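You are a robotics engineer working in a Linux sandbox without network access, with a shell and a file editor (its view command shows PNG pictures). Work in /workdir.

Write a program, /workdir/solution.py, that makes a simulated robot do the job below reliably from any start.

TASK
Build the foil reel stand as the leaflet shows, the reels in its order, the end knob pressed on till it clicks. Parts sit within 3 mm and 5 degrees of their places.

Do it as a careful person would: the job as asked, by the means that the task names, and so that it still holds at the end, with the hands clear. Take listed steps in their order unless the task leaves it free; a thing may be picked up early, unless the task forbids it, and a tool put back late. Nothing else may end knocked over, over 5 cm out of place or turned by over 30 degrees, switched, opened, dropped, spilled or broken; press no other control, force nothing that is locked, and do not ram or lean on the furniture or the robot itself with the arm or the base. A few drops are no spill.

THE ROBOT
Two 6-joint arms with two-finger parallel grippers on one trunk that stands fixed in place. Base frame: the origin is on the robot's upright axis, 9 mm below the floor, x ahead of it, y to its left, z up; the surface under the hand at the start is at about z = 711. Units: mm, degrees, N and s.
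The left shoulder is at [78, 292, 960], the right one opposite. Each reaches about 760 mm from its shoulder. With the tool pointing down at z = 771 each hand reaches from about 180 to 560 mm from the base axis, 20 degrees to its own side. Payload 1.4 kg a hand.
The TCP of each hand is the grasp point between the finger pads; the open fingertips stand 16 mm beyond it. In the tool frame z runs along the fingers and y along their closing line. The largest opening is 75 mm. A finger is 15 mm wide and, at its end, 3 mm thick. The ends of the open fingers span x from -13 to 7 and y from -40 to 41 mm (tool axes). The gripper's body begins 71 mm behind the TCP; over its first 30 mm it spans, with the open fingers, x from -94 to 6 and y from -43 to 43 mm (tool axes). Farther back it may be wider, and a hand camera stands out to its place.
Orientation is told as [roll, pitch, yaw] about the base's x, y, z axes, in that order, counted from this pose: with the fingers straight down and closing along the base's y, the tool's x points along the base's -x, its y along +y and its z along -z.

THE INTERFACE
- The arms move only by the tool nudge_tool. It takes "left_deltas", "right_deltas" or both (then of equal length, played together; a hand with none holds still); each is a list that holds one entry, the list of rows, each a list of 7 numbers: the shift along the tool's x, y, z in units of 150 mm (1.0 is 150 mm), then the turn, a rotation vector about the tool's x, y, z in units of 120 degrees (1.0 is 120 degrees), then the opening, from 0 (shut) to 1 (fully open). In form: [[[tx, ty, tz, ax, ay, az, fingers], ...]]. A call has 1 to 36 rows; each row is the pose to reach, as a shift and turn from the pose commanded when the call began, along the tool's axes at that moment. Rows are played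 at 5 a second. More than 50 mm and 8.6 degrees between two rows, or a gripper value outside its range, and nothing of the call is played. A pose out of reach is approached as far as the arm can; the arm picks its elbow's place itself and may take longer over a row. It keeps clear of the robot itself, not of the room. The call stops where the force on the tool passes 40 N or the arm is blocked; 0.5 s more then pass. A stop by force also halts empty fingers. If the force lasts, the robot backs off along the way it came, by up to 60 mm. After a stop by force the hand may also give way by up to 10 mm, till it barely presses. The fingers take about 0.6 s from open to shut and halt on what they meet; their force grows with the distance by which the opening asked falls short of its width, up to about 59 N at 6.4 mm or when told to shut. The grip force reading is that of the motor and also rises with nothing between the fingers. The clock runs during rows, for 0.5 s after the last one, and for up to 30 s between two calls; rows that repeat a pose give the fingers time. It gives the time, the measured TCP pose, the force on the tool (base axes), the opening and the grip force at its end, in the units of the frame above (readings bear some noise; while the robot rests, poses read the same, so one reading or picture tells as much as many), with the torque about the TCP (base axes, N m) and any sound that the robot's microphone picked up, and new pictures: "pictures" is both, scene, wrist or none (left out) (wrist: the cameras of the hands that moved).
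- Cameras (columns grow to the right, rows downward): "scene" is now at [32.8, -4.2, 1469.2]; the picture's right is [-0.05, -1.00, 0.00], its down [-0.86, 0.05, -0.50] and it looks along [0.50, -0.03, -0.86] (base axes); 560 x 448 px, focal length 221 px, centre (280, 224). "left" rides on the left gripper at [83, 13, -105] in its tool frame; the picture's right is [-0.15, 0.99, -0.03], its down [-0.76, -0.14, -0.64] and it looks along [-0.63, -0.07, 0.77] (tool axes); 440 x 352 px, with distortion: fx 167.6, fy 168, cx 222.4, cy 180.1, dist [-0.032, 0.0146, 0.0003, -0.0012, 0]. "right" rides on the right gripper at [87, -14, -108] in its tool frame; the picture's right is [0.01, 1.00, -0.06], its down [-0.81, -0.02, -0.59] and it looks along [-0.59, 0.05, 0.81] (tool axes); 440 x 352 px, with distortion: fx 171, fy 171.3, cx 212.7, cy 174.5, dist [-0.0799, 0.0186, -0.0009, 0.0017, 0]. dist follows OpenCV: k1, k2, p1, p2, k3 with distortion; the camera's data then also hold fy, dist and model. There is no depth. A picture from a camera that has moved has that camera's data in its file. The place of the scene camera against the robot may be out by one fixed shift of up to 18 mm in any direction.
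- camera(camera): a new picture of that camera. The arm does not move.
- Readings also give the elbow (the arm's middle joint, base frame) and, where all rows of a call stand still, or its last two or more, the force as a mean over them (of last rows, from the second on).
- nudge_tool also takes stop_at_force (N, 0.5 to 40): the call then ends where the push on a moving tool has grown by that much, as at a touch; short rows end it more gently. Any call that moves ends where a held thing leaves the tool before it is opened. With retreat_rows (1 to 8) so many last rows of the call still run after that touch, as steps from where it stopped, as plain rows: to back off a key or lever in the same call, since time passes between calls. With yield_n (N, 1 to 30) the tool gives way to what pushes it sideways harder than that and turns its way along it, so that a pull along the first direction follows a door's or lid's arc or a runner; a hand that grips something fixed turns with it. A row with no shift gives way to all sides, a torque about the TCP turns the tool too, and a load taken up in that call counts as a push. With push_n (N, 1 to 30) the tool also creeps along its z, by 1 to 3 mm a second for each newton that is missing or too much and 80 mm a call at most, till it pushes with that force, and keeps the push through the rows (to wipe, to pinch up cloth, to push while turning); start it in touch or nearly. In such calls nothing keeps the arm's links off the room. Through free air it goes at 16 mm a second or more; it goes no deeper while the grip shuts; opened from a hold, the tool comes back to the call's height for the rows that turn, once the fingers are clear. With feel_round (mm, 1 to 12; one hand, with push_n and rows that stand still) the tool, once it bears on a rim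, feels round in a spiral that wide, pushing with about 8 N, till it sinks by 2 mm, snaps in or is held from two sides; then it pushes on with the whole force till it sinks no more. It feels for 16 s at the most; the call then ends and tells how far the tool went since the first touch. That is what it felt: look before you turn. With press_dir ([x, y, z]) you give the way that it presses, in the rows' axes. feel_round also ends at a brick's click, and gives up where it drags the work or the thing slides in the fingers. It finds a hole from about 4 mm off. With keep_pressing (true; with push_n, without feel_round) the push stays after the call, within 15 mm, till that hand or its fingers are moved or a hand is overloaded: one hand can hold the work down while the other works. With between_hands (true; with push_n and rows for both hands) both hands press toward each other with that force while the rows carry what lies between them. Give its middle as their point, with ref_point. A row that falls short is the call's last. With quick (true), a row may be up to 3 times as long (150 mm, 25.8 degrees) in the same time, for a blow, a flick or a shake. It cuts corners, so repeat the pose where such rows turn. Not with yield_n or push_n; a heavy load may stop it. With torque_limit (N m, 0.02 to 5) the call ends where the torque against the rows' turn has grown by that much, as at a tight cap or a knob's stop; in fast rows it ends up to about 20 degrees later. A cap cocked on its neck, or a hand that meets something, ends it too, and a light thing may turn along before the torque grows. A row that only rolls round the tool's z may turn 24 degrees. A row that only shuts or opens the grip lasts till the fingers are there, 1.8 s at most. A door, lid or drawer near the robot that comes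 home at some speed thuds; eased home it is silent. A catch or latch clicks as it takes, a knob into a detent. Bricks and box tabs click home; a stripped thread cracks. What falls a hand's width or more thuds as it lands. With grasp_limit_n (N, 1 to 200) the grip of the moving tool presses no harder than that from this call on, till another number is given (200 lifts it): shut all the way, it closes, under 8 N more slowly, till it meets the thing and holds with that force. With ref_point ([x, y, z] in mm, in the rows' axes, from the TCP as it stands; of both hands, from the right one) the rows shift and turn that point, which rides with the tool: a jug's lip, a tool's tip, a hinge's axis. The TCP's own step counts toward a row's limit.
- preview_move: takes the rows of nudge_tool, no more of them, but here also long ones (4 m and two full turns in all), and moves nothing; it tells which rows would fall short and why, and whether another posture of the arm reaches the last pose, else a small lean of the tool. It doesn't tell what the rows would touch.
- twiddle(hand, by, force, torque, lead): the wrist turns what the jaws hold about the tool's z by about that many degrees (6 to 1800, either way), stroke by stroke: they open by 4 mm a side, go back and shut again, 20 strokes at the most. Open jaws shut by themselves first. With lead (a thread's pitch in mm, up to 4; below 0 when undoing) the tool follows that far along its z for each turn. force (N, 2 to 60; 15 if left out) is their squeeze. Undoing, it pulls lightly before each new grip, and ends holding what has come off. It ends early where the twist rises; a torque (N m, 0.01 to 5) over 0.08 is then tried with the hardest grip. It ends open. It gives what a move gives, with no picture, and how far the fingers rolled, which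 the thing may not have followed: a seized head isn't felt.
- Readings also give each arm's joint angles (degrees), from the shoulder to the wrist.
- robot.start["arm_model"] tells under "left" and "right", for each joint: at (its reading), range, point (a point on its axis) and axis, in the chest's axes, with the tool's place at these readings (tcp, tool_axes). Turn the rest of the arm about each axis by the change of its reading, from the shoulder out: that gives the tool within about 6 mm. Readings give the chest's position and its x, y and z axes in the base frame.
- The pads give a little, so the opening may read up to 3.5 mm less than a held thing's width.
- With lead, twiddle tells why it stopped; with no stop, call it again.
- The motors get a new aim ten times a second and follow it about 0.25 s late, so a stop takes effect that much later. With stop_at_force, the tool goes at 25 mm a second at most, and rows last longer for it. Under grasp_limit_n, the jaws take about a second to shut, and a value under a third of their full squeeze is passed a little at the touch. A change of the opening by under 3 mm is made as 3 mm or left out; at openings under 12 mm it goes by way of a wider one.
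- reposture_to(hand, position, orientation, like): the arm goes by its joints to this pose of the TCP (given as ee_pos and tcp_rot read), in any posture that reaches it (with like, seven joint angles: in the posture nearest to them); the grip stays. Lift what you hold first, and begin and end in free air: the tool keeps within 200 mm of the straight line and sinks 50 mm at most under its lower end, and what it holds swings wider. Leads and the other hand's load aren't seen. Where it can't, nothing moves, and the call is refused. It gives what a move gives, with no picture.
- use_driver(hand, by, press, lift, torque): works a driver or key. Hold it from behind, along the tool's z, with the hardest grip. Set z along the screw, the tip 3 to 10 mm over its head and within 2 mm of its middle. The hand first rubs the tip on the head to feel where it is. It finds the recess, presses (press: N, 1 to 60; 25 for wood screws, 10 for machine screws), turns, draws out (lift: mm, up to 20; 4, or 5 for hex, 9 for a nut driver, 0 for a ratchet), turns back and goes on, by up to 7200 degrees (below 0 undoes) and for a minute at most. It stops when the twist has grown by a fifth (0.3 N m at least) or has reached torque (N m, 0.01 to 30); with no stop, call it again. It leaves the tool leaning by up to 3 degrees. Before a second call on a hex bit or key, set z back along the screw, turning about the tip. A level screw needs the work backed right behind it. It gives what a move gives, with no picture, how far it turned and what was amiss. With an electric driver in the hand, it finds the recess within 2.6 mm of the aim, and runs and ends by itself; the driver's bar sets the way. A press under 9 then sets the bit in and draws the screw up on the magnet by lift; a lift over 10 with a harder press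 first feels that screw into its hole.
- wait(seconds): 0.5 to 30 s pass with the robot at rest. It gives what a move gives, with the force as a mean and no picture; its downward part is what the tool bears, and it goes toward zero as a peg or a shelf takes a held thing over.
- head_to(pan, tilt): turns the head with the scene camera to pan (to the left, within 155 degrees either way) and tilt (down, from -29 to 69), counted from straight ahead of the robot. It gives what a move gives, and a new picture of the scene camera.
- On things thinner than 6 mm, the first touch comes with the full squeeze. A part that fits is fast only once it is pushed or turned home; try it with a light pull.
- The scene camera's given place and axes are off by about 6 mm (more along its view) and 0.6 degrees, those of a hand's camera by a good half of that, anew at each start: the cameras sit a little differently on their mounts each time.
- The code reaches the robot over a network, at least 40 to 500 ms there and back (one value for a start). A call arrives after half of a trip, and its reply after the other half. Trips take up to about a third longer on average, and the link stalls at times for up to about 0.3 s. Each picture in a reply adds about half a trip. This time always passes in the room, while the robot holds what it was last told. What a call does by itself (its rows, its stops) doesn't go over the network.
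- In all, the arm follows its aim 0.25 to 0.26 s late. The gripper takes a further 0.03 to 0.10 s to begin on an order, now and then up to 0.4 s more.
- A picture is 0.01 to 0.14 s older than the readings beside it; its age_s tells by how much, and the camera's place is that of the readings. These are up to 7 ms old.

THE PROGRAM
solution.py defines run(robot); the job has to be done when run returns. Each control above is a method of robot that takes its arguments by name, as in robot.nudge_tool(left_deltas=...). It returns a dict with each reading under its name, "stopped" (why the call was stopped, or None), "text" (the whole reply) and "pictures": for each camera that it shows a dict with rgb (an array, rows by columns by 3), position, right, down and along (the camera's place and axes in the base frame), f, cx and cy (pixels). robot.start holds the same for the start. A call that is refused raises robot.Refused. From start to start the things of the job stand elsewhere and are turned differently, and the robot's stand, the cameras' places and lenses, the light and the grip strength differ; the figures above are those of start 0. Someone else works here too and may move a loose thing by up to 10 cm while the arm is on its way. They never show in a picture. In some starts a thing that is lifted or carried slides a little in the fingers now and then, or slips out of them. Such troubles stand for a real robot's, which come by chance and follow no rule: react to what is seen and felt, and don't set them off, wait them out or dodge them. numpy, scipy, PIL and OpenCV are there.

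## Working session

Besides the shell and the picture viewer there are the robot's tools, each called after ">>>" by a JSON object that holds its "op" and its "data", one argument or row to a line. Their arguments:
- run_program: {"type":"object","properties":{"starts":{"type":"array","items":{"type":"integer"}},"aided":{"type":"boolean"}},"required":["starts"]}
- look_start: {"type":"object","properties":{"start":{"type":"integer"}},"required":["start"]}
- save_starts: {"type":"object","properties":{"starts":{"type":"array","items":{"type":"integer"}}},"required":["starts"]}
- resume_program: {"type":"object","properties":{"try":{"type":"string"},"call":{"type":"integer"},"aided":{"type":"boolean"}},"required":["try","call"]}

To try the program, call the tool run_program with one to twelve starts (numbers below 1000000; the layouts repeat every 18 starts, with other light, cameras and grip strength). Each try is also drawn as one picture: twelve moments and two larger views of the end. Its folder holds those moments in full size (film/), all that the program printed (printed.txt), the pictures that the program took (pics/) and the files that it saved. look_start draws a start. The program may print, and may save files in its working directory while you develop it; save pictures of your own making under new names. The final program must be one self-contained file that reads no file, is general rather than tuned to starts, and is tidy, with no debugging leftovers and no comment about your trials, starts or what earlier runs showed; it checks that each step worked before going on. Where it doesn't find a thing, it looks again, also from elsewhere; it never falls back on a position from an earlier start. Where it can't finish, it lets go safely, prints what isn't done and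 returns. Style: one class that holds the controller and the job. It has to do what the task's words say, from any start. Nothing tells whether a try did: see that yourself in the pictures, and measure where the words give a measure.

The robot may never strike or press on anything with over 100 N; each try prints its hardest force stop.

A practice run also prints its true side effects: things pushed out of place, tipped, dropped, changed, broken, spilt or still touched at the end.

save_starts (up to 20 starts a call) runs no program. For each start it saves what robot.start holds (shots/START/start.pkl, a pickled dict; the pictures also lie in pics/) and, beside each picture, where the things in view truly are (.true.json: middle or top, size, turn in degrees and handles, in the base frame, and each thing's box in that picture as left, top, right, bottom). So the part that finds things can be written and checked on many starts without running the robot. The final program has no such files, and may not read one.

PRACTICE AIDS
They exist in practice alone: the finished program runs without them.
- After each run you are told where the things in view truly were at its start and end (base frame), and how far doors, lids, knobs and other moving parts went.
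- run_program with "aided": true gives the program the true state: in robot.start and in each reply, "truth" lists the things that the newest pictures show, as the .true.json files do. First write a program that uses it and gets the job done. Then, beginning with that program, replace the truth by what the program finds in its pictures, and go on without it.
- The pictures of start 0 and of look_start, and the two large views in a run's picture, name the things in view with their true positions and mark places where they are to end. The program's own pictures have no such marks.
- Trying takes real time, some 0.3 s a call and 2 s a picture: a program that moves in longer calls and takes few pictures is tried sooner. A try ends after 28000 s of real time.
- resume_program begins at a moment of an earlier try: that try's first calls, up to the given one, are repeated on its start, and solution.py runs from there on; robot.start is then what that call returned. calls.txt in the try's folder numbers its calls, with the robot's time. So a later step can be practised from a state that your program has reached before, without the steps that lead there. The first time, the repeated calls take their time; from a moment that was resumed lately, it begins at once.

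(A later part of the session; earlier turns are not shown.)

```bash
cd /workdir && sed -n 295,570p src/job.py
```

```text
            views += [view for view in map(self.hand_view, self.arms.values()) if view.match]
        self.marks, found = survey_fit(scene, views, self.marks, TABLE)
        for hand, arm in self.arms.items():
            arm.errors, arm.doubt = found[hand]
        for view in views:
            view.state.errors = self.arms[view.state.hand].errors
            view.hands = [hand_of(view.state)]
        for view in [scene] + views:
            balance(view)
        self.scene, self.depth = scene, table_depth(self.marks)
        self.things['trunk'] = thing('trunk', pose(found['left'][0][12:15]))
        return [scene] + views

    def find_all(self, views):
        for kind in ('leaflet', 'base', 'cheek rack', 'bar', 'reel rack', 'knob rack', 'spindle rack'):
            found = find_group(views, kind, self.others(), (self.depth > -25) & IN_REACH | (kind == 'leaflet'), self.scale)
            if not found:
                raise RuntimeError(f'the {kind} was not found')
            self.things.update(found)
            self.scale = found['base'].scale if kind == 'base' else self.scale
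            self.depth = table_depth(self.marks, self.others())

    def find_again(self, item):
        """Searches for a thing that is no longer where it was, at each place where its colour shows, from three sides."""
        group, views, before = self.stand if item is self.stand[0] else [item], [self.overview()], item.pose
        known, allowed = self.others(*group), (self.depth > -25) & IN_REACH
        mark_strays(views[0], item, known)
        footprint = FOOTPRINTS.get(item.kind) or stands_out('stray', 25, np.full(2, 0.5 * item.shape[0].radius))
        places = [frame[:3, 3] for _, frame in search(views, footprint, known if item.kind in FOOTPRINTS else [], allowed, 2)]
        for place in places[:1] + [before[:3, 3]] + places[1:]:
            for sight in (X - 2 * Z, Y - Z, -Y - Z):
                views = views[:1] + views[1:][-2:] + self.observe(self.free_arms(), place * [1, 1, 0] + 25 * Z, sight)
                found = item.kind in FOOTPRINTS and find_group(views, item.kind, known, allowed, self.scale)
                if found:
                    return set_poses(group, [found[item.kind].pose @ inverse(before) @ member.pose for member in group])
            if item.kind != 'base' and find_loose(views, item, known, place):
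                return
        raise RuntimeError(f'the {item.kind} was not found')

    def refit(self, items, views, *deviations, axes=None, drifts=()):
        """Corrects the pose of some things and tells whether they are there.

        It goes beyond these deviations, or starts from these drifts, only where that fits clearly better.
        """
        before = best = [item.pose for item in items]
        share, count = 0.47, 6
        for widening, drift in [(1, 0 * Z), (4, 0 * Z), *product([2], drifts)]:
            if share < 0.9:
                set_poses(items, pose(drift) @ before)
                fit = fit_things(views, items, self.others(*items), widening ** 2 * spread_of(*deviations, axes=axes))
                if fit.share > share + 0.08 and fit.count > count:
                    best, share, count = [item.pose for item in items], fit.share, 0.7 * fit.count
        set_poses(items, best)
        return best is not before

    def missing(self, item):
        """Notes that a thing has to be searched for."""
        self.lost.append(item)
        return RuntimeError(f'the {item.kind} is not where it was')

    def refit_stand(self, views):
        """Corrects the stand's pose by its base and cheeks, or by the base alone if they lean."""
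        before = np.array([item.pose for item in self.stand])
        if not any(self.refit(self.stand[:count], views, 2, 2, 0.2, 0.06, 0.06, 1, axes=before[0]) for count in (3, 1)):
            raise self.missing(self.stand[0])
        set_poses(self.stand, self.stand[0].pose @ inverse(before[0]) @ before)

    def refit_held(self, arm, views):
        """Corrects how a part sits in the fingers; if it has slid far down in them, the other hand looks at it from the side."""
        item, before, tool, helper = arm.held, arm.held.pose, tool_of(arm), self.other(arm)
        seen = self.refit([item], views, 1.5, 0.4, 2.0, 0.4, 1.5, 0.4, axes=tool, drifts=np.outer((-8, -16, -24), Z))
        if helper.opening and (not seen or norm(change_to(before, item.pose)[:3]) > 8 or arm.gap < 10):
            side = np.sign((before[:3, 3] - (60, 300 * SIDE[helper.hand], 0)) @ tool[:3, 1])
            views = views + self.observe([helper], carry(before, item.shape[0].middle), side * tool[:3, 1] - 0.6 * Z)
            self.park(helper)
            if not self.refit([item], views, 2, 0.8, 2, 0.8, 2, 2, axes=tool, drifts=np.outer(range(-40, 0, 8), Z)):
                raise RuntimeError(f"the {item.kind} can't be made out in the fingers")
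        arm.grip = inverse(tool) @ item.pose

    def observe(self, arms, target, sight):
        """Looks at a point, as nearly along a line of sight as one of these arms can."""
        options = [(cost, k, q) for k, arm in enumerate(arms) for cost, q in viewpoints(arm, target, unit(sight))]
        for _, k, q in sorted(options, key=lambda option: option[0]):
            if clearance(arm_balls(arms[k], q[None]), self.others())[0] > 22:
                if self.other(arms[k]).opening:
                    self.park(self.other(arms[k]))
                if self.room(arms[k], q[None])[0] > 22 and self.route(arms[k], q) is not None:
                    self.travel(arms[k], q)
                    return [self.look(arms[k])]
        return []

    # Handling
    def pinch(self, item, hold):
        """Closes the fingers on a part as planned; gives its pose in the tool's frame."""
        arm, handling = hold.arm, HANDLING[item.kind]
        if not np.isfinite(hold.cost):
            raise RuntimeError(f'no arm can take the {item.kind} to its place')
        if self.other(arm).opening:
            self.park(self.other(arm))
        arm.opening = min(75, hold.width + SPARE_OPENING)
        self.travel(arm, readings_for(arm, pose(leeway(item)) @ item.pose @ hold.first @ hold.grasp))
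        views = [self.look(arm)]
        if any(item is part for part in self.stand):
            self.refit_stand(views)
        elif not self.refit([item], views, 1.2, 1.2, 0.3, 0, 0, 1, axes=pose()):
            raise self.missing(item)
        tool = item.pose @ hold.first @ hold.grasp
        self.slide(arm, [pose(0.75 * leeway(item)) @ tool, tool])
        self.settle(arm, tool, tolerance=(0.8, 0.8, 1.1, 1.2, 1.2, 1))
        self.fingers(arm, 0, handling.force)
        if abs(arm.gap + 1 - hold.width) > 4:
            raise RuntimeError(f'the fingers missed the {item.kind}')
        return pinched(inverse(tool_of(arm)) @ item.pose @ hold.first, inverse(hold.grasp)) @ inverse(hold.last)

    def pinch_in_stand(self, item, arms):
        """Closes one of these hands on a part of the stand; gives that arm."""
        hold = best_hold(arms, item, item.pose, item.pose[None], self.others())
        hold.arm.grip = self.pinch(item, hold)
        hold.arm.burden_at = hold.arm.grip[:3, 3]
        return hold.arm

    def lift(self, item, frames, arms, regrips):
        """Lifts a part, held so that it can be brought to these frames, if need be by way of other places; gives the arm that holds it."""
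        hold = best_hold(arms, item, item.pose, frames, self.others())
        if regrips and hold.cost > (4 if item.kind in ('base', 'bar') else 12):
            cost, place = staging_place(self.free_arms(), item, frames, self.others(), self.depth)
            if cost >= hold.cost:
                place = None if hold.cost < np.inf else open_place(self.free_arms(), item, self.others(), self.depth)
            if place is not None:
                self.shift(item, place, regrips - 1)
                return self.lift(item, frames, arms, regrips - 1 if cost == np.inf else 0)
        arm, handling = hold.arm, HANDLING[item.kind]
        arm.grip, arm.held = self.pinch(item, hold), item
        item.origin = tool_of(arm) @ arm.grip
        arm.burden, arm.burden_at = -Z * handling.weight, carry(arm.grip, item.shape[0].middle * self.scale)
        self.slide(arm, [raised(tool_of(arm), handling.lift)])
        return arm

    def fetch(self, item, frames):
        """Gives an arm that holds a part so that it can be brought to these poses in the stand's frame."""
        holders = [arm for arm in self.arms.values() if arm.held is item]
        return holders[0] if holders else self.lift(item, self.stand[0].pose @ frames, fit_for(item, self.free_arms()), 2)

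    def tools_for(self, arm, frames):
        """The tool poses at which the held part has these poses in the stand's frame."""
        return self.stand[0].pose @ frames @ inverse(arm.grip)

    def align(self, arm, frame, point, tolerance, tries=10):
        """Settles the held part at a pose in the stand's frame, as measured at a point of the part."""
        return self.settle(arm, self.tools_for(arm, frame), carry(arm.grip, point * self.scale), tolerance, self.stand[0].pose, tries)

    def offset(self, item, frame):
        """How far a part lies from a pose in the stand's frame."""
        return change_to(frame, inverse(self.stand[0].pose) @ item.pose)

    def seated(self, item, frame):
        return (np.abs(self.offset(item, frame @ likenesses(item)[0])) < (10, 4, 4, 6.5, 5, 6)).all(1).any()

    def bear(self, arm, burden):
        """Stays in place while the force on the hand changes to this one."""
        start, aims = arm.q, []
        for arm.burden in np.linspace(arm.burden, burden, int(norm(burden - arm.burden) / 2) + 3)[1:]:
            aims.append(aims_for(arm, start, np.zeros(6)))
        self.play({arm.hand: aims})

    def release(self, arm, way):
        """Opens the fingers and draws the hand away."""
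        if norm(arm.burden) > 3:
            self.bear(arm, 0 * Z)
        arm.held, arm.burden = None, 0 * Z
        self.fingers(arm, min(75, arm.gap + min(SPARE_OPENING, arm.gap + 3)))
        self.slide(arm, [pose(way) @ tool_of(arm)])

    # The job
    def press_down(self, arm, frame, force):
        """Lowers the held part to a pose in the stand's frame, pressing with about this force if it gets there."""
        self.slide(arm, [self.tools_for(arm, frame)], 0.15)
        weight, arm.burden = arm.burden, arm.burden + force * Z
        self.play({arm.hand: [aims_for(arm, arm.q, np.eye(6)[1])] * 2})
        arm.burden = weight

    def add_to_stand(self, arm, frame):
        """Lets go of a part that is in its seat and checks how it sits, if need be from the front too."""
        item = arm.held
        self.release(arm, leeway(item))
        views = [self.look(arm)]
        for sight in ((0.4, 1, -0.9), (-0.4, 1, -0.9), None):
            item.pose = self.stand[0].pose @ frame
            self.refit_stand(views[-1:])
            item.pose = self.stand[0].pose @ frame
            if item.kind in ('spindle', 'knob'):
                seen = self.refit([item], views, 1.5, 0.3, 0.3, 0, 0.1, 0.1, axes=item.pose)
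            else:
                seen = self.refit([item], views, 1, 0.5, 0.7, 0.5, 0.7, 0.7, axes=item.pose, drifts=np.outer((7, 14), Z))
            if seen and self.seated(item, frame):
                return self.stand.append(item)
            if sight:
                views += self.observe(self.free_arms(), item.pose[:3, 3], self.stand[0].pose[:3, :3] @ sight)
        raise RuntimeError(f'the {item.kind} does not sit right') if seen else self.missing(item)

    def bring(self, arm, frame):
        """Carries the held part to a pose in the stand's frame and takes a look at both."""
        self.travel(arm, readings_for(arm, self.tools_for(arm, frame)))
        views = [self.look(arm)]
        self.refit_held(arm, views)
        self.refit_stand(views)
        return views

    def set_cheek(self, item, frames):
        """Dips one corner of the tenon into the pocket, draws it into the pocket's corner and rights the cheek."""
        def tilted(lean, share, ahead, height):
            inward = np.array([-np.sign(mouth[0, 3]), lean, 0])
            corner = (inward * (CHEEK_A, TENON_B, 0) - Z * TENON) * self.scale
            tilt = turn(share * np.cross(Z, inward * (10, 6, 0)))
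            return pose(inward * (0.7, 1, 0) * ahead + Z * height) @ mouth @ pose(corner, tilt) @ pose(-corner)

        arm, mouth = self.fetch(item, frames), raised(frames[0], TENON * self.scale)
        for lean in 2 * sorted((1, -1), key=lambda lean: strain(arm, self.tools_for(arm, tilted(lean, 1, 0, 0)))):
            self.bring(arm, tilted(lean, 1, -5, 36))
            self.slide(arm, [self.tools_for(arm, tilted(lean, 1, -2.5, 4))], 0.2)
            self.align(arm, tilted(lean, 1, -2.5, 4), -Z * TENON, (0.8, 0.8, 2, 1.2, 1.2, 0.7))
            self.slide(arm, [self.tools_for(arm, tilted(lean, *stage)) for stage in ((1, -2.5, -2.5), (1, 6, -4), (0.5, 4, -10))], 0.06)
            if self.offset(item, tilted(lean, 0.5, 0, 0))[2] < -3.5:
                self.slide(arm, [self.tools_for(arm, tilted(lean, 0, 1, -14))], 0.1)
                self.press_down(arm, frames[0], 2)
                if self.offset(item, frames[0])[2] < 6:
                    return self.add_to_stand(arm, frames[0])
            self.slide(arm, [raised(tool_of(arm), 30)])
        raise RuntimeError('a cheek does not go into its pocket')

    def set_reel(self, item, frames):
        """Lowers a reel beside its place and slides it there; the last one goes midway between its neighbours."""
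        if item.kind == self.order[1]:
            frames = pose(X * np.mean([self.offset(self.things[name], frames[0])[0] for name in self.order[::2]])) @ frames
        arm = self.fetch(item, frames)
        self.bring(arm, frames[-1])
        entry = raised(frames[1], 2 * REEL_R * self.scale)
        self.slide(arm, [self.tools_for(arm, entry)])
        self.align(arm, entry, -Z * REEL_R, (0.6, 2, 2, 9, 0.7, 0.7))
        self.slide(arm, [self.tools_for(arm, frames[1]), self.tools_for(arm, raised(frames[0], 3))], 0.08)
        self.align(arm, raised(frames[0], 2), 0 * Z, (0.6, 1.5, 2, 9, 1.5, 1.2), 6)
        self.slide(arm, [self.tools_for(arm, raised(frames[0], -2))], 0.1)
        self.add_to_stand(arm, frames[0])

    def hold_down(self, arm):
        """Presses the base onto the table with shut fingertips."""
        base = self.stand[0]
        cost, tool = bracing(arm, base, self.others())
        if not np.isfinite(cost):
            raise RuntimeError("the base can't be held down")
        spot = inverse(base.pose) @ tool
        self.fingers(arm, 0)
        self.travel(arm, readings_for(arm, base.pose @ pose(BRACE_WAY) @ spot))
        self.refit_stand([self.look(arm)])
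        self.slide(arm, base.pose @ pose(np.array([0.75 * BRACE_WAY, 10 * Z, -2 * Z])) @ spot, 0.2)
        arm.burden_at = np.array([6, 0, 16])
        self.bear(arm, 12 * Z)

    def thread(self, arm, frame):
        """Pushes the held spindle toward a pose in the stand's frame; once it is in the first hole, harder where it sticks."""
        weight, push, left, bias = arm.burden, 0, self.offset(arm.held, frame)[0], np.zeros(6)
        braced = tool_of(self.other(arm))
        for _ in range(40):
            entering = left > (SHAFT - 12) * self.scale
            wanted = pose(X * max(-4, left - (11 if entering else 13)) + ENTRY * entering) @ frame
            arm.burden = weight + push * self.stand[0].pose[:3, 0]
            self.slide(arm, [self.tools_for(arm, moved(wanted, bias))], 0.15)
            bias = (0.6 * bias - 0.4 * self.offset(arm.held, wanted)) * (0, 1, 1, 0, 1, 1)
            before, left = left, self.offset(arm.held, frame)[0]
            push = push + 2 if before - left < 3 else max(0, push - 2 * (before - left > 11))
            if push > (0 if entering else 8) or left < -2 or norm(change_to(braced, tool_of(self.other(arm)))[:2]) > 5:
                break
        self.bear(arm, weight)

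    def set_spindle(self, item, frames):
        """One hand holds the stand down while the other threads the spindle, aiming a little elsewhere each time it sticks."""
```

```bash
cd /workdir && cat src/plan.py
```

```text
# Planning. Hands, arms and what they carry count as balls: x, y, z and radius.
# For each kind of part: the grip's force, its weight (N), how high above it and how far along it the hand comes and goes,
# and how far it is drawn straight out of its seat.
HANDLING = {'base': (200, 2.8, 55, 0, 25), 'cheek': (200, 0.5, 68, 0, 35), 'spindle': (200, 1.2, 45, 12, 30), 'knob': (200, 0.1, 45, -12, 25),
            'bar': (200, 0.5, 45, 0, 35), **dict.fromkeys(REELS, (15, 0.6, 70, 0, 30))}
HANDLING = {kind: SimpleNamespace(**dict(zip(('force', 'weight', 'hover', 'aside', 'lift'), row))) for kind, row in HANDLING.items()}
SPARE_OPENING = 15.0
BRACE_WAY = np.array([-20, -15, 50])
AXIS_Z = BASE_TOP + HOLE_Z - HOLE_R + SHAFT_R
TROUGH_Z = RAIL_TOP + np.sqrt(REEL_R ** 2 - RAIL_IN ** 2)
REEL_PITCH = 32.0
HEAD_X = POCKET_X + CHEEK_A


def hand_balls(gap):
    balls = [(-44, 0, z, 33) for z in (-115, -140, -165)] + [(88, 0, -112, 28), (45, 0, -125, 20), (10, 0, -130, 20)]
    balls += list(product((-82, -63, -44, -25, -6), (-31, -10, 10, 31), [-83], [13])) + list(product(range(-84, 8, 15), range(-30, 31, 15), [-71], [8]))
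    for z in (14.5, 9, 3, -4, -12, -21, -31, -42, -58):
        near, far, radius = (np.interp(-z, (-16, 13, 40, 55), column) for column in ((7, 8, 10, 12), (-8, -26, -49, -92), (1.6, 3.2, 7.5, 11.5)))
        along = np.linspace(far + radius, near - radius, int((near - far) / max(4, 1.6 * radius)))
        balls += list(product(along, (-gap / 2 - radius, gap / 2 + radius), [z], [radius]))
    return np.array(balls, float)


def part_balls(item, spacing=9):
    """Small balls that cover a part's outline, in its own frame."""
    points = np.vstack([edge_points(thing(item.kind, pose(), item.scale), eye, spacing)[0] for eye in (1000 * Y, 1000 * Z)])
    points = points[np.unique(np.round(2 * points / spacing), axis=0, return_index=True)[1]]
    return np.c_[points, np.zeros(len(points))]


def carry_balls(frames, balls):
    centres = carry(frames, balls[..., :3])
    return np.concatenate([centres, np.broadcast_to(balls[..., 3:], centres.shape[:-1] + (1,))], -1)


def arm_balls(arm, q):
    """The balls of an arm, its hand and what that holds, at a stack of joint readings."""
    points, _, tools = chain(arm.hand, q + bend(arm, q, arm.errors))
    shares = np.linspace(0, 1, 6)[:, None]
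    links = np.concatenate([points[:, k, None] * (1 - shares) + points[:, k + 1, None] * shares for k in (1, 2, 3)], 1)[:, 2:]
    foot = mount(arm.hand, arm.errors)
    balls = [np.dstack([carry(foot, links), np.full(links.shape[:2], 42)]), carry_balls(foot @ tools, hand_balls(max(arm.gap, arm.opening)))]
    if arm.held:
        balls.append(carry_balls(foot @ tools @ arm.grip, part_balls(arm.held)))
    return np.concatenate(balls, 1)


def clearance(balls, items, table=True):
    """For each set of balls, its distance to the table and these things, up to 40 mm."""
    flat = balls.reshape(-1, 4)
    least = np.minimum(flat[:, 2] - flat[:, 3], 40) if table else np.full(len(flat), 40.0)
    for item in items:
        local = carry(inverse(placed(item)), flat[:, :3])
        corners = np.vstack([body.corners for body in item.shape])
        near = np.nonzero(np.maximum(corners.min(0) - local, local - corners.max(0)).max(1) * item.scale - flat[:, 3] < least)[0]
        for body in item.shape:
            if not body.painted:
                apart = (local[near] @ body.planes[:, :3].T + body.planes[:, 3]).max(1) * item.scale - flat[near, 3]
                least[near] = np.minimum(least[near], apart)
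    return least.reshape(balls.shape[:-1]).min(-1)


def balls_apart(balls, others):
    """For each set of balls, its distance to one other set."""
    distance, nearest = cKDTree(others[:, :3]).query(balls[..., :3], k=4)
    return (distance - others[nearest, 3] - balls[..., 3:]).min((-1, -2))


def tool_of(arm):
    return true_poses(arm, arm.errors)[0]


def hand_of(arm):
    return SimpleNamespace(kind='hand', pose=tool_of(arm), scale=1.0, shape=hand_shape(arm.gap))


def limbs_of(arm):
    points = carry(mount(arm.hand, arm.errors), chain(arm.hand, arm.q + bend(arm, arm.q, arm.errors))[0])
    tool = tool_of(arm)
    links = [(points[k], points[k + 1], 48) for k in (1, 2, 3)] + [(carry(tool, (0, 0, -125)), carry(tool, (80, 0, -115)), 26)]
    shape = [rod('hand', start - radius * unit(end - start), end + radius * unit(end - start), radius) for start, end, radius in links]
    return SimpleNamespace(kind='hand', pose=pose(), scale=1.0, shape=shape)


def readings_for(arm, tools):
    """The joint readings at which the tool truly has these poses over the table."""
    true = joints_for(arm.hand, inverse(mount(arm.hand, arm.errors)) @ tools)
    return true - bend(arm, true - bend(arm, true, arm.errors), arm.errors)


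def strain(arm, tools):
    """A cost that grows as the joints near their limits."""
    q = joints_for(arm.hand, inverse(mount(arm.hand, arm.errors)) @ tools) - arm.errors[:6]
    margin = np.minimum(q - LOW, HIGH - q) - 5
    return np.where(margin.min(-1) > 0, 2 * np.exp(-np.abs(margin) / 10).sum(-1) + stretch(q) / 25, np.inf)


def crowding(room, least=-0.5):
    """A cost that grows as the clearance shrinks."""
    return np.where(room > least, 2 * np.exp(-np.abs(room - least) / 2.5), np.inf)


def raised(frames, height):
    return pose(Z * height) @ frames


def lowered(item, frame):
    """A part's pose after it has sunk from this one onto the table."""
    return raised(frame, -carry(frame, item.shape[0].corners * item.scale)[:, 2].min())


def leeway(item):
    """The way by which the tool leaves a part; it comes the same way."""
    return Z * HANDLING[item.kind].hover + item.pose[:3, 0] * HANDLING[item.kind].aside


def toppled(item):
    return item.kind != 'bar' and item.pose[2, 2] < 0.9 or item.kind == 'knob' and item.pose[2, 3] < KNOB_R + 1


def likenesses(item):
    """The turns that leave a part looking the same, with a cost for each."""
    rolls = [0] if item.kind not in ROUND else range(0, 360, 30) if toppled(item) else (0, -12, 12, -24, 24, -36, 36)
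    pairs = np.array(list(product(rolls, [0] if item.kind in ('base', 'knob', 'spindle') else [0, 180])))
    return turned(X, pairs[:, 0]) @ turned(Z, pairs[:, 1]), (pairs[:, 0] / 30) ** 2 * (not toppled(item))


def grasps(item):
    """The ways to hold a part: the tool's poses in its frame, the widths that are gripped, and their costs."""
    rows = [((x, 0, 10), 0, pitch, 2 * REEL_R, (pitch / 40 + 0.2) ** 2) for x, pitch in zip((5, 3.5, 2.5, 1.5, 0.5, 0.5, 3), range(20, -41, -10))]
    if item.kind == 'base':
        wall = BASE_A - POCKET_X - POCKET_A
        rows = [((x, 0, BASE_TOP + 18.5), yaw, pitch, 2 * RAIL_OUT, abs(pitch + 15) / 100 + abs(x) / 20)
                for x, yaw, pitch in product((0, -20, 20), (0, 180), (15, 0, -15, -30))]
        rows += [((s * (BASE_A - wall / 2), 0, BASE_TOP + 3), yaw, pitch, wall, 1.5) for s, yaw, pitch in product((-1, 1), (-90, 90), (-10, -25, -40))]
    if item.kind == 'bar':
        rows = [((x, 0, z), 0, pitch, 2 * BAR_B, abs(pitch + 15) / 100 + abs(x) / 30 + (z - 11.5) / 8)
                for x, z, pitch in product((0, -25, 25, -50, 50), (11.5, 15.5), (25, 10, 0, -15, -30, -42, -52))]
    if item.kind == 'cheek':
        rows = [((0, y, z), 90, pitch, 2 * CHEEK_A, abs(pitch + 15) / 100 + (z - 48) / 20)
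                for (y, z), pitch in product(((0, 48), (-11, 52), (0, 60), (-11, 65)), (25, 10, -5, -15, -26, -35, -42, -50))]
    if item.kind == 'spindle':
        rows = [((18.5, 0, 5), 180, pitch, 2 * HEAD_R, (pitch + 70) / 50) for pitch in (-38, -45)]
        rows += [((16.5, 0, 5), 0, pitch, 2 * HEAD_R, (32 - pitch) / 50) for pitch in (12, 22, 32)]
    if item.kind == 'knob':
        rows = [((-7, 0, 12.6), 0, pitch, 2 * KNOB_R, (pitch + 45) / 50) for pitch in (-30, -38, -45)]
    if toppled(item) and item.kind == 'cheek':
        rows += [((-11.5, 0, z), 0, pitch, 2 * CHEEK_B, (70 - z) / 50) for z, pitch in product((70, 55, 30), (-55, -62, -70, -90, -110))]
        rows += [((0, -16, z), 90, pitch, 2 * CHEEK_A, (90 - z) / 50) for z, pitch in product((62, 40, 18), (-52, -62, -75, -95, -115, -135))]
    if toppled(item) and item.kind in REELS:
        rows += [(turn(Y * pitch) @ Z * 10 - X * x, 0, pitch, 2 * REEL_R, 0.5) for x, pitch in product((9, 4), (-45, -52, -70, -90, -110))]
    if toppled(item) and item.kind == 'knob':
        rows += [(turn(Z * yaw) @ (turn(Y * pitch) @ Z * 11 - X * 3), yaw, pitch, 2 * KNOB_R, 2)
                 for yaw, pitch in product((0, 180), (0, -25, -50, -70, -90, -110))]
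        rows += [((0, 0, 9), yaw, pitch, 2 * KNOB_HALF, 2) for yaw, pitch in product((-90, 90), (0, -15))]
    return SimpleNamespace(tools=np.array([pose(np.multiply(at, item.scale), tool_axes(0, pitch, yaw)) for at, yaw, pitch, _, _ in rows]),
                           widths=np.array([row[3] * item.scale for row in rows]), costs=np.array([row[4] for row in rows]))


def pinched(grip, planned):
    """A part's pose in the tool's frame once the pads have squared it as in the planned grip."""
    return moved(pose(), change_to(pose(), grip @ inverse(planned)) * [1, 0, 1, 0, 1, 0]) @ planned


def viewpoints(arm, target, sight):
    """Postures, with their costs, in which the hand's camera has a point in plain view."""
    rows = np.array(list(product((-35, 0, 35), (-65, -50, -30, -10, 10), range(-150, 151, 25), (170, 210, 260))))
    axes = turn(np.outer(rows[:, 2], Z)) @ turn(np.outer(rows[:, 1], Y)) @ turn(np.outer(rows[:, 0], X)) @ DOWN
    lines = axes @ unit(np.array([-0.35, 0, 0.94]))
    tools = pose(target - rows[:, 3:] * lines - axes @ arm.eye[:3, 3], axes)
    costs = strain(arm, tools) + 12 * (1 - lines @ sight) + rows[:, 3] / 80
    return zip(costs[costs < 12], readings_for(arm, tools[costs < 12]))


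def seats(order, scale):
    """For each step, the part's name and its poses in the stand's frame: seated, and two on its way in."""
    steps = [(f'cheek {k}', s * POCKET_X, BASE_TOP, 20 * Z, 45 * Z) for k, s in ((1, 1), (2, -1))]
    steps += [(order[k], x, TROUGH_Z, aside * X + 4 * Z, aside * X + 105 * Z) for k, x, aside in ((0, -50.3, 8), (3, 50.3, -8), (2, 20, -9), (1, -15, 0))]
    steps += [('spindle', HEAD_X, AXIS_Z, 100 * X, (SHAFT + 20) * X), ('knob', HEAD_X - SHAFT + 3, AXIS_Z, -30 * X, 35 * (Z - X)),
              ('bar', 0, BASE_TOP + CHEEK_TOP + BAR_C, 22 * Z, 40 * Z)]
    return [(name, pose(scale * (np.array([x, 0, z]) + [0 * Z, near, far]))) for name, x, z, near, far in steps]


def grasp_balls(width):
    return np.vstack([hand_balls(width + SPARE_OPENING), hand_balls(width + 3)])


def hold_costs(arm, item, frames, obstacles):
    """For each of a part's likenesses and each grasp, the cost of holding it at all these frames."""
    (turns, costs), holds = likenesses(item), grasps(item)
    tools = frames[:, None, None] @ turns[:, None] @ holds.tools
    costs = costs[:, None] + holds.costs / 2 + (strain(arm, tools).max(0) if arm else 0)
    within = np.isfinite(costs)
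    if within.any():
        balls = carry_balls(tools[:, within], np.array([grasp_balls(width) for width in holds.widths])[np.nonzero(within)[1]])
        costs[within] += crowding(clearance(balls, [other for other in obstacles if other is not item]).min(0))
        costs[within] += crowding(clearance(balls, [other for other in obstacles if other.kind in ('trunk', 'leaflet')], False).min(0), 12)
        # A cheek is as wide as a reel, so fingers that reach over it would pinch both.
        cheeks = [other for other in obstacles if other.kind == 'cheek' and item.kind in REELS]
        costs[within] -= 0.3 * np.minimum(0, clearance(carry_balls(tools[0, within], hand_balls(20)), cheeks, False))
    return costs


def approach(item, frame):
    """A part's poses that stand for the hand's way to it."""
    return np.array([frame, raised(frame, HANDLING[item.kind].hover)])


def best_hold(arms, item, start, frames, obstacles):
    """The best way to take a part at its start and bring it to these frames: cost, arm, grasp, and the part's likeness at both ends."""
    turns, holds, options = likenesses(item)[0], grasps(item), []
    for arm in arms:
        picks, places = hold_costs(arm, item, approach(item, start), obstacles), hold_costs(arm, item, frames, obstacles)
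        costs = picks.min(0) + places.min(0)
        g = costs.argmin()
        options.append(SimpleNamespace(cost=costs[g], arm=arm, grasp=holds.tools[g], width=holds.widths[g],
                                       first=turns[picks[:, g].argmin()], last=turns[places[:, g].argmin()]))
    return min(options, key=lambda option: option.cost)


def bracing(arm, base, obstacles):
    """The cost and the tool's pose for shut fingertips that stand on the base's left end."""
    rows = np.array(list(product((-32, -42), (-20, 0, 20), (-10, -25, -35, -45), range(-30, 121, 30))))
    tools = base.pose @ np.array([pose(base.scale * np.array([-97, y, BASE_TOP]), tool_axes(*angles)) for y, *angles in rows]) @ pose((-6, 0, -16))
    way = np.array([tools, pose(base.pose[:3, :3] @ BRACE_WAY) @ tools])
    room = clearance(carry_balls(way, hand_balls(0)), [item for item in obstacles if item is not base]).min(0)
    costs = strain(arm, way).max(0) + crowding(room / 2, 2) + np.abs(rows[:, :3]) @ (0.02, 0.02, 0.01)
    return costs.min(), tools[costs.argmin()]


def free_places(item, rest, obstacles, depth, yaws):
    """Poses on the table at which a thing has room, and their costs."""
    rows = np.array(list(product(range(240, 680, 20), range(-440, 441, 20), [0], yaws)))
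    places = pose(rows[:, :3]) @ turned(Z, rows[:, 3]) @ rest
    outline = carry_balls(places, part_balls(item, 25))
    inside = sample(depth, (outline[..., 1::-1] - GRID[0, 0, ::-1]) / CELL).min(1)
    costs = crowding(np.minimum(clearance(outline, [other for other in obstacles if other is not item], False), inside) / 3, 2.5)
    return places[np.isfinite(costs)], costs[np.isfinite(costs)]


def move_costs(arms, item, frames, places, obstacles):
    """For each place, about what it costs to bring a thing between it and these frames in one grip."""
    holds, least = likenesses(item)[0][:, None] @ grasps(item).tools, np.full(len(places), np.inf)
    for arm in arms:
        ends = hold_costs(arm, item, frames, obstacles).min(0)
        for g in np.argsort(ends)[:min(16, np.isfinite(ends).sum())]:
            tools = places[:, None] @ holds[:, g]
            least = np.minimum(least, ends[g] + np.maximum(strain(arm, tools), strain(arm, raised(tools, 55))).min(1))
    return least


def fit_for(item, arms):
    """Those of these arms that may put a part into the stand."""
    return [arm for arm in arms if arm.hand == {'spindle': 'right', 'knob': 'left'}.get(item.kind, arm.hand)]


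def staging_place(arms, item, frames, obstacles, depth):
    """The cost and the best place at which to set a thing down and take it anew on its way to these frames."""
    fitters, resting = fit_for(item, arms), thing(item.kind, at_rest(item.kind, item.scale, abs(item.pose[2, 0]) < 0.85), item.scale)
    places, costs = free_places(item, resting.pose, obstacles, depth, range(0, 360, 30))
    obstacles = [other for other in obstacles if other is not item]
    rough = costs + move_costs(arms, item, approach(item, item.pose), places, obstacles) + move_costs(fitters, resting, frames, places, obstacles)
    options = [(np.inf, None)]
    for k in np.argsort(rough)[:min(150, np.isfinite(rough).sum())]:
        legs = (arms, item, item.pose, approach(item, places[k])), (fitters, resting, places[k], frames)
        options.append((costs[k] + sum(best_hold(*leg, obstacles).cost for leg in legs), places[k]))
        if np.isfinite([cost for cost, _ in options]).sum() > 10:
            break
    return min(options, key=lambda option: option[0])


def open_place(arms, item, obstacles, depth):
    """The place with the most room around it to which a part can be brought as it lies, or None."""
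    obstacles = [other for other in obstacles if other is not item]
    places, costs = free_places(item, lowered(item, pose(axes=item.pose[:3, :3])), obstacles, depth, range(0, 360, 30))
    costs += move_costs(arms, item, approach(item, item.pose), places, obstacles) + norm(places[:, :2, 3] - (420, 0), axis=1) / 150
    costs -= clearance(carry_balls(places, np.array([[0, 0, 0, 80]])), obstacles, False) / 20
    best = places[np.argsort(costs)[:20]]
    return next((place for place in best if best_hold(arms, item, item.pose, approach(item, place), obstacles).cost < np.inf), None)


def choose_site(arms, things, steps, depth):
    """The cost and the base's pose at which all these steps are easiest."""
    base = things['base']
    sites, totals = free_places(base, pose(), things.values(), depth, range(-130, -49, 10))
    totals = np.r_[0, totals + 1 + np.minimum(move_costs(arms.values(), base, approach(base, base.pose), sites, things.values()), 3)]
    sites = np.concatenate([base.pose[None], sites])
    built, waiting, choices = [thing('base', pose(), base.scale)], [item for item in things.values() if item is not base], []
    for name, frames in steps:
        item = things.get(name) or thing(name, None, base.scale)
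        waiting, turns, holds = [other for other in waiting if other is not item], likenesses(item)[0], grasps(item)
        tools = frames[::2, None, None] @ turns[:, None] @ holds.tools
        own, options, fitters = hold_costs(None, item, frames, built), [], fit_for(item, arms.values())
        takings = [hold_costs(arm, item, approach(item, item.pose), waiting) for arm in fitters if name != 'bar']
        direct = any(np.isfinite(own + picks.min(0)).any() for picks in takings)
        for arm, picks in zip(fitters, takings if direct else [np.zeros(own.shape)] * 2):
            for k, g in np.argwhere(np.isfinite(own + picks.min(0))):
                costs = np.full(len(sites), np.inf)
                costs[np.isfinite(totals)] = strain(arm, sites[np.isfinite(totals), None] @ tools[:, k, g]).max(1)
                pick = item.pose @ turns[picks[:, g].argmin()] @ holds.tools[g] if direct else raised(pose(), 1000)
                options.append((own[k, g] + picks[:, g].min() + costs, tools[:, k, g], pick, holds.widths[g]))
        costs = np.array([option[0] for option in options] or [np.full(len(sites), np.inf)])
        totals = totals + costs.min(0)
        choices.append((options, costs, list(built), waiting))
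        built.append(thing(item.kind, frames[0], base.scale))
    best, site = np.inf, None
    for index in np.argsort(totals)[:300]:
        total = totals[index]
        for options, costs, built, waiting in choices:
            if total < best:
                _, tools, pick, width = options[costs[:, index].argmin()]
                total += crowding(min(clearance(carry_balls(sites[index] @ tools, grasp_balls(width)), waiting, False).min(),
                                      clearance(carry_balls(inverse(sites[index]) @ pick, grasp_balls(width)), built, False)) / 2, 3)
        if total < best:
            best, site = total, sites[index]
    return best, site
```

```bash
cd /workdir && cat src/parts.py src/fit.py
```

```text
# Models of the parts at full size; a start's parts are these times one scale. In the stand's frame
# x runs from the knob to the spindle's head, z is up, and the green edge lies at -y.
BASE_A, BASE_B, BASE_TOP, STRIPE, STRIPE_LOW = 105.0, 55.0, 20.0, 49.0, 12.0
RAIL_TOP, RAIL_IN, RAIL_OUT, RAIL_END = 30.0, 16.0, 24.0, 64.0
POCKET_X, POCKET_A, POCKET_B, TENON_B = 73.5, 8.8, 20.8, 20.0
CHEEK_A, CHEEK_B, TENON, CHEEK_TOP, PEG_TOP, PEG_R, HOLE_Z, HOLE_R = 8.0, 28.0, 16.0, 78.0, 96.0, 4.0, 36.0, 6.9
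REEL_R, REEL_HALF, CORE_R, BORE_R = 28.0, 15.0, 11.3, 7.5
SHAFT, SHAFT_R, HEAD, HEAD_R, CONE = 180.0, 6.0, 24.0, 13.0, 8.0
KNOB_HALF, KNOB_R, SOCKET_R = 11.0, 13.0, 6.3
BAR_A, BAR_B, BAR_C, EYE_R = 92.0, 13.0, 9.0, 5.0
SHEET = pose((0, 0, 6), turn(X * 60))
COLOURS = {
    'cloth': (185, 185, 186), 'brown': (112, 82, 62), 'pocket': (42, 30, 20), 'green': (72, 136, 65), 'wood': (198, 176, 126),
    'hole': (80, 65, 42), 'yellow': (215, 196, 130), 'red': (110, 14, 28), 'copper': (130, 58, 18), 'dark': (54, 27, 15),
    'silver': (140, 141, 141), 'core': (130, 98, 66), 'blue': (50, 80, 144), 'socket': (18, 35, 70), 'black': (45, 46, 46),
    'steel': (161, 162, 162), 'hand': (65, 65, 66), 'paper': (222, 222, 205), 'ink': (72, 50, 36)}
MATERIALS = list(COLOURS)
REELS = ('red', 'copper', 'dark', 'silver')
ROUND = (*REELS, 'knob', 'spindle')


def solid(material, corners, lines=(), rings=(), tube=None, painted=False):
    """A convex body with the edges that show on it; a painted one only colours a surface."""
    corners = np.array(corners, float)
    planes = np.unique(ConvexHull(corners).equations.round(6), axis=0)
    return SimpleNamespace(material=MATERIALS.index(material), corners=corners, planes=planes, lines=list(lines), rings=list(rings),
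                           tube=tube, painted=painted, middle=corners.mean(0),
                           radius=norm(corners - corners.mean(0), axis=1).max())


def box(material, xs, ys, zs, painted=False, plain=False):
    corners = np.array([[x, y, z] for x in xs for y in ys for z in zs], float)
    pairs = [(a, b) for a in range(8) for b in range(a) if a ^ b in (1, 2, 4) and not (painted and (a & b & 1) == 0)]
    return solid(material, corners, [] if plain else [(corners[a], corners[b]) for a, b in pairs], painted=painted)


def circle(centre, axis, radius, count):
    first = unit(np.cross(axis, Y))
    angles = np.arange(count)[:, None] * 2 * np.pi / count
    return centre + radius * (np.cos(angles) * first + np.sin(angles) * np.cross(axis, first))


def rod(material, start, end, radius, end_radius=None, painted=False, rims=(0, 1)):
    ends, radii = np.array([start, end], float), (radius, end_radius or radius)
    axis = unit(ends[1] - ends[0])
    corners = np.vstack([circle(at, axis, r, 32 if radius > 20 else 20) for at, r in zip(ends, radii)])
    return solid(material, corners, rings=[(ends[k], axis, radii[k]) for k in rims], tube=None if painted else (ends, radii), painted=painted)


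def bore(material, half, radius, middle=(0, 0, 0), axis=X):
    return rod(material, middle - half * axis, middle + half * axis, radius, painted=True)


def shape_of(kind):
    if kind == 'base':
        shape = [box('brown', (-105, 105), (-BASE_B, BASE_B), (0, BASE_TOP)),
                 box('green', (-104.9, 104.9), (-BASE_B - 0.05, -STRIPE), (STRIPE_LOW, BASE_TOP + 0.05), True, True)]
        shape[1].lines = [(np.array([-104, -STRIPE, BASE_TOP]), np.array([104, -STRIPE, BASE_TOP]))]
        for s in (-1, 1):
            shape += [box('brown', (-RAIL_END, RAIL_END), (s * RAIL_IN, s * RAIL_OUT), (BASE_TOP, RAIL_TOP)),
                      box('pocket', (s * POCKET_X - POCKET_A, s * POCKET_X + POCKET_A), (-POCKET_B, POCKET_B), (19, BASE_TOP + 0.05), True)]
        return shape
    if kind == 'cheek':
        return [box('wood', (-CHEEK_A, CHEEK_A), (-CHEEK_B, CHEEK_B), (0, CHEEK_TOP)),
                box('wood', (-CHEEK_A, CHEEK_A), (-TENON_B, TENON_B), (2 - TENON, 0)),
                box('wood', (2 - CHEEK_A, CHEEK_A - 2), (2 - TENON_B, TENON_B - 2), (-TENON, 0)),
                rod('wood', Z * CHEEK_TOP, Z * (PEG_TOP - 3), PEG_R, rims=()),
                rod('wood', Z * (PEG_TOP - 3), Z * PEG_TOP, PEG_R, 2.0, rims=(1,)), bore('hole', CHEEK_A + 0.05, HOLE_R, Z * HOLE_Z)]
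    if kind in REELS:
        return [rod(kind, -X * REEL_HALF, X * REEL_HALF, REEL_R), bore('core', REEL_HALF + 0.05, CORE_R), bore('pocket', REEL_HALF + 0.1, BORE_R)]
    if kind == 'spindle':
        return [rod('steel', -X * (SHAFT - CONE), X * 0, SHAFT_R, rims=(1,)), rod('black', X * 0, X * HEAD, HEAD_R),
                rod('steel', -X * (SHAFT - CONE), -X * SHAFT, SHAFT_R, 2.4, rims=(1,))]
    if kind == 'knob':
        return [rod('blue', -X * KNOB_HALF, X * KNOB_HALF, KNOB_R), rod('socket', X * 0, X * (KNOB_HALF + 0.05), SOCKET_R, painted=True, rims=(1,))]
    if kind == 'bar':
        return [box('yellow', (-BAR_A, BAR_A), (-BAR_B, BAR_B), (-BAR_C, BAR_C))] + [bore('hole', BAR_C + 0.05, EYE_R, X * s * POCKET_X, Z) for s in (-1, 1)]
    if kind == 'leaflet':
        flat = [box('paper', (-215, 215), (0, 308), (-2, 0)), box('ink', (108, 200), (42, 90), (-1, 0.05), True)]
        return [solid(MATERIALS[body.material], carry(SHEET, body.corners), carry(SHEET, body.lines), painted=body.painted) for body in flat]
    if kind == 'trunk':
        return [box('hand', (-70, 165), (-415, 415), (845, 895))]
    if kind == 'cheek rack':
        return [box('black', (-60, 60), (-35, 35), (0, 20))]
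    if kind == 'reel rack':
        return [box('black', (-134, 134), (-26, 26), (0, 4))] + [box('black', (-134, 134), (s * 18, s * 26), (4, 12.5)) for s in (-1, 1)]
    if kind == 'knob rack':
        return [box('black', (-16, 16), (-16.5, 16.5), (0, 3))] + [box('black', (-16, 16), (s * 9.5, s * 16.5), (3, 8.5)) for s in (-1, 1)]
    return [box('black', (-197, 12), (-16, 16), (0, 4))] + [
        box('black', (x - 6, x + 6), (s * 6.5, s * 16), (4, 21)) for x in (-117, -33) for s in (-1, 1)]


def finger_shape(gap, side):
    """One finger in the tool's frame: its pointed end, its middle and its root."""
    def corners(*rows):
        return np.array([[x, side * (gap / 2 + y), z] for z, near, far, thick in rows for x in (near, far) for y in (0, thick)])

    tip, pad, neck, root, heel = (16, 5, -3, 3.2), (-13, 8, -26, 6.5), (-40, 10, -49, 15.5), (-55, 12, -92, 23), (-68, 12, -92, 23)
    return [solid('hand', corners(tip, pad)), solid('hand', corners(pad, neck)), solid('hand', corners(neck, root, heel))]


def hand_shape(gap):
    return finger_shape(gap, 1) + finger_shape(gap, -1) + [
        box('hand', (-94, 3), (-43, 43), (-95, -71), plain=True), box('hand', (-45, 11), (-gap / 2 - 22, 38 - gap / 2), (-76, -63), plain=True),
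        solid('hand', rod('hand', (-44, 0, -95), (-44, 0, -200), 31).corners)]


def thing(kind, frame, scale=1.0):
    return SimpleNamespace(kind=kind, pose=frame, scale=scale, shape=shape_of(kind))


def at_rest(kind, scale, on_edge=False):
    """A thing's pose as it lies on the table."""
    if kind == 'cheek':
        return pose(Z * CHEEK_B * scale, turn(X * 90)) if on_edge else pose(Z * CHEEK_A * scale, turn(Y * 90))
    if kind == 'spindle':
        return pose((Z * HEAD_R - X * HEAD / 2) * scale, turn(Y * -2.3))
    return pose(Z * scale * {'bar': BAR_C, 'knob': KNOB_R}.get(kind, REEL_R * (kind in REELS)))


def placed(item):
    """The matrix that takes a model's points to the table's frame."""
    return item.pose @ np.diag([item.scale] * 3 + [1.0])


def cast(items, origin, directions):
    """For each unit ray: the distance to the first surface, its material, and the number of its thing."""
    distance = origin[2] / np.maximum(-directions[:, 2], 1e-6)
    material, owner = np.zeros(len(directions), int), np.full(len(directions), -1)
    for number, item in enumerate(items):
        start, along = carry(inverse(item.pose), origin) / item.scale, directions @ item.pose[:3, :3]
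        for body in item.shape:
            offset = body.middle - start
            near = np.nonzero(offset @ offset - (along @ offset) ** 2 < body.radius ** 2)[0]
            if len(near) == 0:
                continue
            rate = along[near] @ body.planes[:, :3].T
            reach = -item.scale * (body.planes[:, :3] @ start + body.planes[:, 3]) / np.where(rate == 0, 1e-12, rate)
            enter, leave = np.where(rate < 0, reach, -np.inf).max(1), np.where(rate >= 0, reach, np.inf).min(1)
            hit = (enter < leave) & (enter > 0) & (enter < distance[near])
            distance[near[hit]], material[near[hit]], owner[near[hit]] = enter[hit], body.material, number
    return distance, material, owner


def shown(view, items, pixels):
    """What the rays of these pixels meet."""
    return [found.reshape(pixels.shape[:-1]) for found in cast(items, view.pose[:3, 3], unit(rays(view, pixels)) @ view.pose[:3, :3].T)]


def edge_points(item, eye, spacing):
    """Points on a thing's edges and outlines as seen from eye, with the edges' directions."""
    eye = carry(inverse(item.pose), eye) / item.scale
    points, tangents = [], []
    for body in item.shape:
        lines = list(body.lines)
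        if body.tube:
            ends, radii = body.tube
            axis = unit(ends[1] - ends[0])
            across = np.cross(axis, eye - ends[0])
            away = norm(across)
            cosine = (radii[0] + (radii[1] - radii[0]) * ((eye - ends[0]) @ axis) / norm(ends[1] - ends[0])) / max(away, 1e-6)
            if abs(cosine) < 0.95:
                outward = [cosine * np.cross(across, axis) / away + s * np.sqrt(1 - cosine ** 2) * across / away for s in (-1, 1)]
                lines += [(ends[0] + radii[0] * out, ends[1] + radii[1] * out) for out in outward]
        for start, end in lines:
            count = max(1, int(norm(end - start) / spacing))
            points.append(start + (np.arange(count)[:, None] + 0.5) / count * (end - start))
            tangents.append(np.tile(unit(end - start), (count, 1)))
        for centre, axis, radius in body.rings:
            points.append(circle(centre, axis, radius, max(8, int(8 * radius / spacing))))
            tangents.append(np.cross(axis, points[-1] - centre) / radius)
    return carry(placed(item), np.vstack(points)), np.vstack(tangents) @ item.pose[:3, :3].T


# Fitting models to pictures by their edges. Brightness counts less than hue, as the cloth is spotted in grey.
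OPPONENT = np.array([[0.2, 0.2, 0.2], [0.8, -0.8, 0], [0.45, 0.45, -0.9]], np.float32)
PALETTE = np.array(list(COLOURS.values()), float)
STEP = 0.5


def balance(view):
    """Evens out a picture's light and colour cast by the cloth between its spots."""
    white = np.percentile(view.rgb, 85, axis=(0, 1)) + 1
    if len(view.spots) > 5:
        between = on_level(view.pose, view.spots)[:, None] + circle(np.zeros(3), Z, 12.5, 9)
        colours = np.median(sample(view.rgb, project(view, between)), 1) + 1
        unclipped = colours[colours.max(1) <= max(245, np.percentile(colours.max(1), 20))]
        nearness = 1 / (1 + (norm(pixel_grid(view, 8)[:, :, None] - pixels_of(view, view.spots), axis=3) / 30) ** 2) ** 2
        light = cv2.resize(nearness @ colours.mean(1) / nearness.sum(2), view.rgb.shape[1::-1])
        white = np.median(unclipped / unclipped.mean(1, keepdims=True), 0) * light[..., None]
    view.even = view.rgb * (185 / white).astype(np.float32)
    view.opponent, view.likeness = blur(view.even @ OPPONENT.T, 0.6), {}


def borders(material, *names):
    """For each edge point, whether one of these materials lies next to it."""
    return np.isin(material[:, :2], [MATERIALS.index(name) for name in names]).any(1)


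def edge_probes(view, items, others, reach):
    """Visible edge points of some things, and how much each offset across the edge looks like it."""
    eye = view.pose[:3, 3]
    found = [edge_points(item, eye, max(2.0, 2.2 * norm(item.pose[:3, 3] - eye) / view.focal[0])) for item in items]
    points, tangents = (np.vstack(column) for column in zip(*found))
    pixels = project(view, points)
    along = project(view, points + 0.1 * tangents) - pixels
    size = norm(along, axis=1) * 10 * norm(points - eye, axis=1) / view.focal[0]
    keep = in_picture(view, pixels, 3) & (size > 0.1) & (points[:, 2] > -1)
    if keep.sum() < 4:
        return None
    points, pixels, along, size = points[keep], pixels[keep], unit(along[keep]), size[keep]
    normals = along[:, ::-1] * [1, -1]
    beside = pixels + np.array([-0.35, 0.35, -1.8, 1.8, -4, 4])[:, None, None] * normals
    distance, material, _ = shown(view, items + others, beside)
    colours = (PALETTE @ OPPONENT.T)[material]
    jump = colours[1] - colours[0]
    keep = distance[:2].min(0) > norm(points - eye, axis=1) * 0.97
    keep &= (material[0] == material[2]) & (material[1] == material[3]) & (material[0] != material[1])
    keep &= (material != MATERIALS.index('hand'))[:4].all(0) | borders(material.T, 'hand')
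    if keep.sum() < 4:
        return None
    points, pixels, along, normals, jump, size, material = (a[keep] for a in (points, pixels, along, normals, jump, size, material.T))
    offsets = np.arange(-reach - 1, reach + 1.01, STEP)
    line = pixels[:, None] + offsets[:, None] * normals[:, None]
    profile = sum(sample(view.opponent, line + shift * along[:, None]) for shift in (-0.9, 0, 0.9)) / 3
    slope = profile[:, 2:] - profile[:, :-2]
    # Where hue differs, light and shade may turn the step in brightness either way; so may glare on a reel of little hue.
    hued = norm(jump[:, 1:], axis=1) > 25
    vague = (~hued & (norm(jump, axis=1) < 35)) | (borders(material, 'dark', 'silver') & ~borders(material, 'cloth', 'core'))
    signed = np.einsum('nkc,nc->nk', slope, unit(jump * np.where(hued[:, None], [0.3, 1, 1], 1)))
    response = np.where(vague[:, None], norm(slope, axis=2), np.maximum(signed, 0))
    strength = response / (response + np.maximum(0.07 * norm(jump, axis=1) * ~vague, 4)[:, None])
    peak = np.zeros(response.shape, bool)
    peak[:, 1:-1] = (response[:, 1:-1] > response[:, :-2]) & (response[:, 1:-1] >= response[:, 2:]) & (strength[:, 1:-1] > 0.3)
    before, after = np.roll(response, 1, 1), np.roll(response, -1, 1)
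    at = offsets[1:-1] + STEP * np.clip((after - before) / (2 * np.maximum(2 * response - before - after, 1e-6)), -1, 1)
    by_point = np.stack([((project(view, points + 0.1 * axis) - pixels) * normals).sum(1) * 10 for axis in (X, Y, Z)], 1)
    return dict(points=points, by_point=by_point, strength=strength, merit=strength * peak, at=at, weight=np.minimum(size, 1) * np.where(vague, 0.3, 1))


def best_guess(slope, probes, spread):
    """The change of pose, drawn from this spread, that puts the most edges where the pictures have them."""
    draws = np.random.default_rng(0).standard_normal((400, len(spread)))
    strength, middle, mean = probes['strength'], probes['strength'].shape[1] // 2, np.zeros(len(spread))
    tie = inverse(spread) / 2
    for width in (3.0, 2.0, 1.0, 0.6):
        smooth = np.pad(cv2.GaussianBlur(strength ** 2, (15, 1), width), ((0, 0), (1, 1)))
        tries = np.vstack([mean, mean + draws @ np.linalg.cholesky(spread).T])
        column = np.clip(np.rint(slope @ tries.T / STEP).astype(int) + middle + 1, 0, smooth.shape[1] - 1)
        best = tries[np.argsort((tries @ tie * tries).sum(1) - probes['weight'] @ np.take_along_axis(smooth, column, 1))[:16]]
        mean, spread = best[0], np.cov(best.T) + 0.05 * spread
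    return mean


def fit_things(views, items, others, spread, scale_spread=1e-3):
    """Moves some things, as one body, onto their edges in the views.

    spread is the covariance of the first thing's shift and turn. Gives the number of the edge points
    and the share of them that are borne out.
    """
    prior = np.diag(np.r_[np.full(6, 1e-6), scale_spread ** 2])
    prior[:6, :6] += spread
    total, result = np.zeros(7), SimpleNamespace(share=0.0, count=0)
    for reach, width in ((14, 1.0), (6, 0.15), (3, 0), (3, 0)):
        found = [p for p in (edge_probes(view, items, others + view.hands, reach) for view in views) if p]
        if not found:
            break
        probes = {key: np.concatenate([p[key] for p in found]) for key in found[0]}
        origin, by_point, rows = items[0].pose[:3, 3].copy(), probes['by_point'], np.arange(len(probes['at']))
        slope = np.c_[by_point, np.radians(np.cross(probes['points'] - origin, by_point)),
                      ((probes['points'] - origin * [1, 1, 0]) * by_point).sum(1) / 100]
        change = best_guess(slope, probes, prior * width) if width else np.zeros(7)
        for gate in (1.5, 1.0, 0.7, 0.5):
            apart = probes['at'] - (slope @ change)[:, None]
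            merit = probes['merit'] ** 2 / (1 + (apart / gate / 1.5) ** 2) ** 2
            pick = merit.argmax(1)
            weight = probes['weight'] * merit[rows, pick] / 0.45 ** 2
            firmness = slope.T @ (slope * weight[:, None]) + inverse(prior)
            change = np.linalg.solve(firmness, slope.T @ (weight * probes['at'][rows, pick]) - np.linalg.solve(prior, total))
        total += change
        motion = moved(pose(origin), change[:6]) @ pose(-origin)
        for item in items:
            item.pose = motion @ moved(item.pose, np.r_[(item.pose[:3, 3] - origin * [1, 1, 0]) * change[6] / 100, 0, 0, 0])
            item.scale *= 1 + change[6] / 100
        borne = (np.abs(apart[rows, pick]) < 0.9) & (probes['merit'][rows, pick] > 0.4)
        result = SimpleNamespace(share=np.average(borne, weights=probes['weight']), count=probes['weight'].sum())
    return result


def spread_of(*deviations, axes=None):
    """A pose's covariance from six deviations along these axes."""
    basis = np.kron(np.eye(2), np.eye(3) if axes is None else axes[:3, :3])
    return basis @ np.diag(np.square(deviations)) @ basis.T
```

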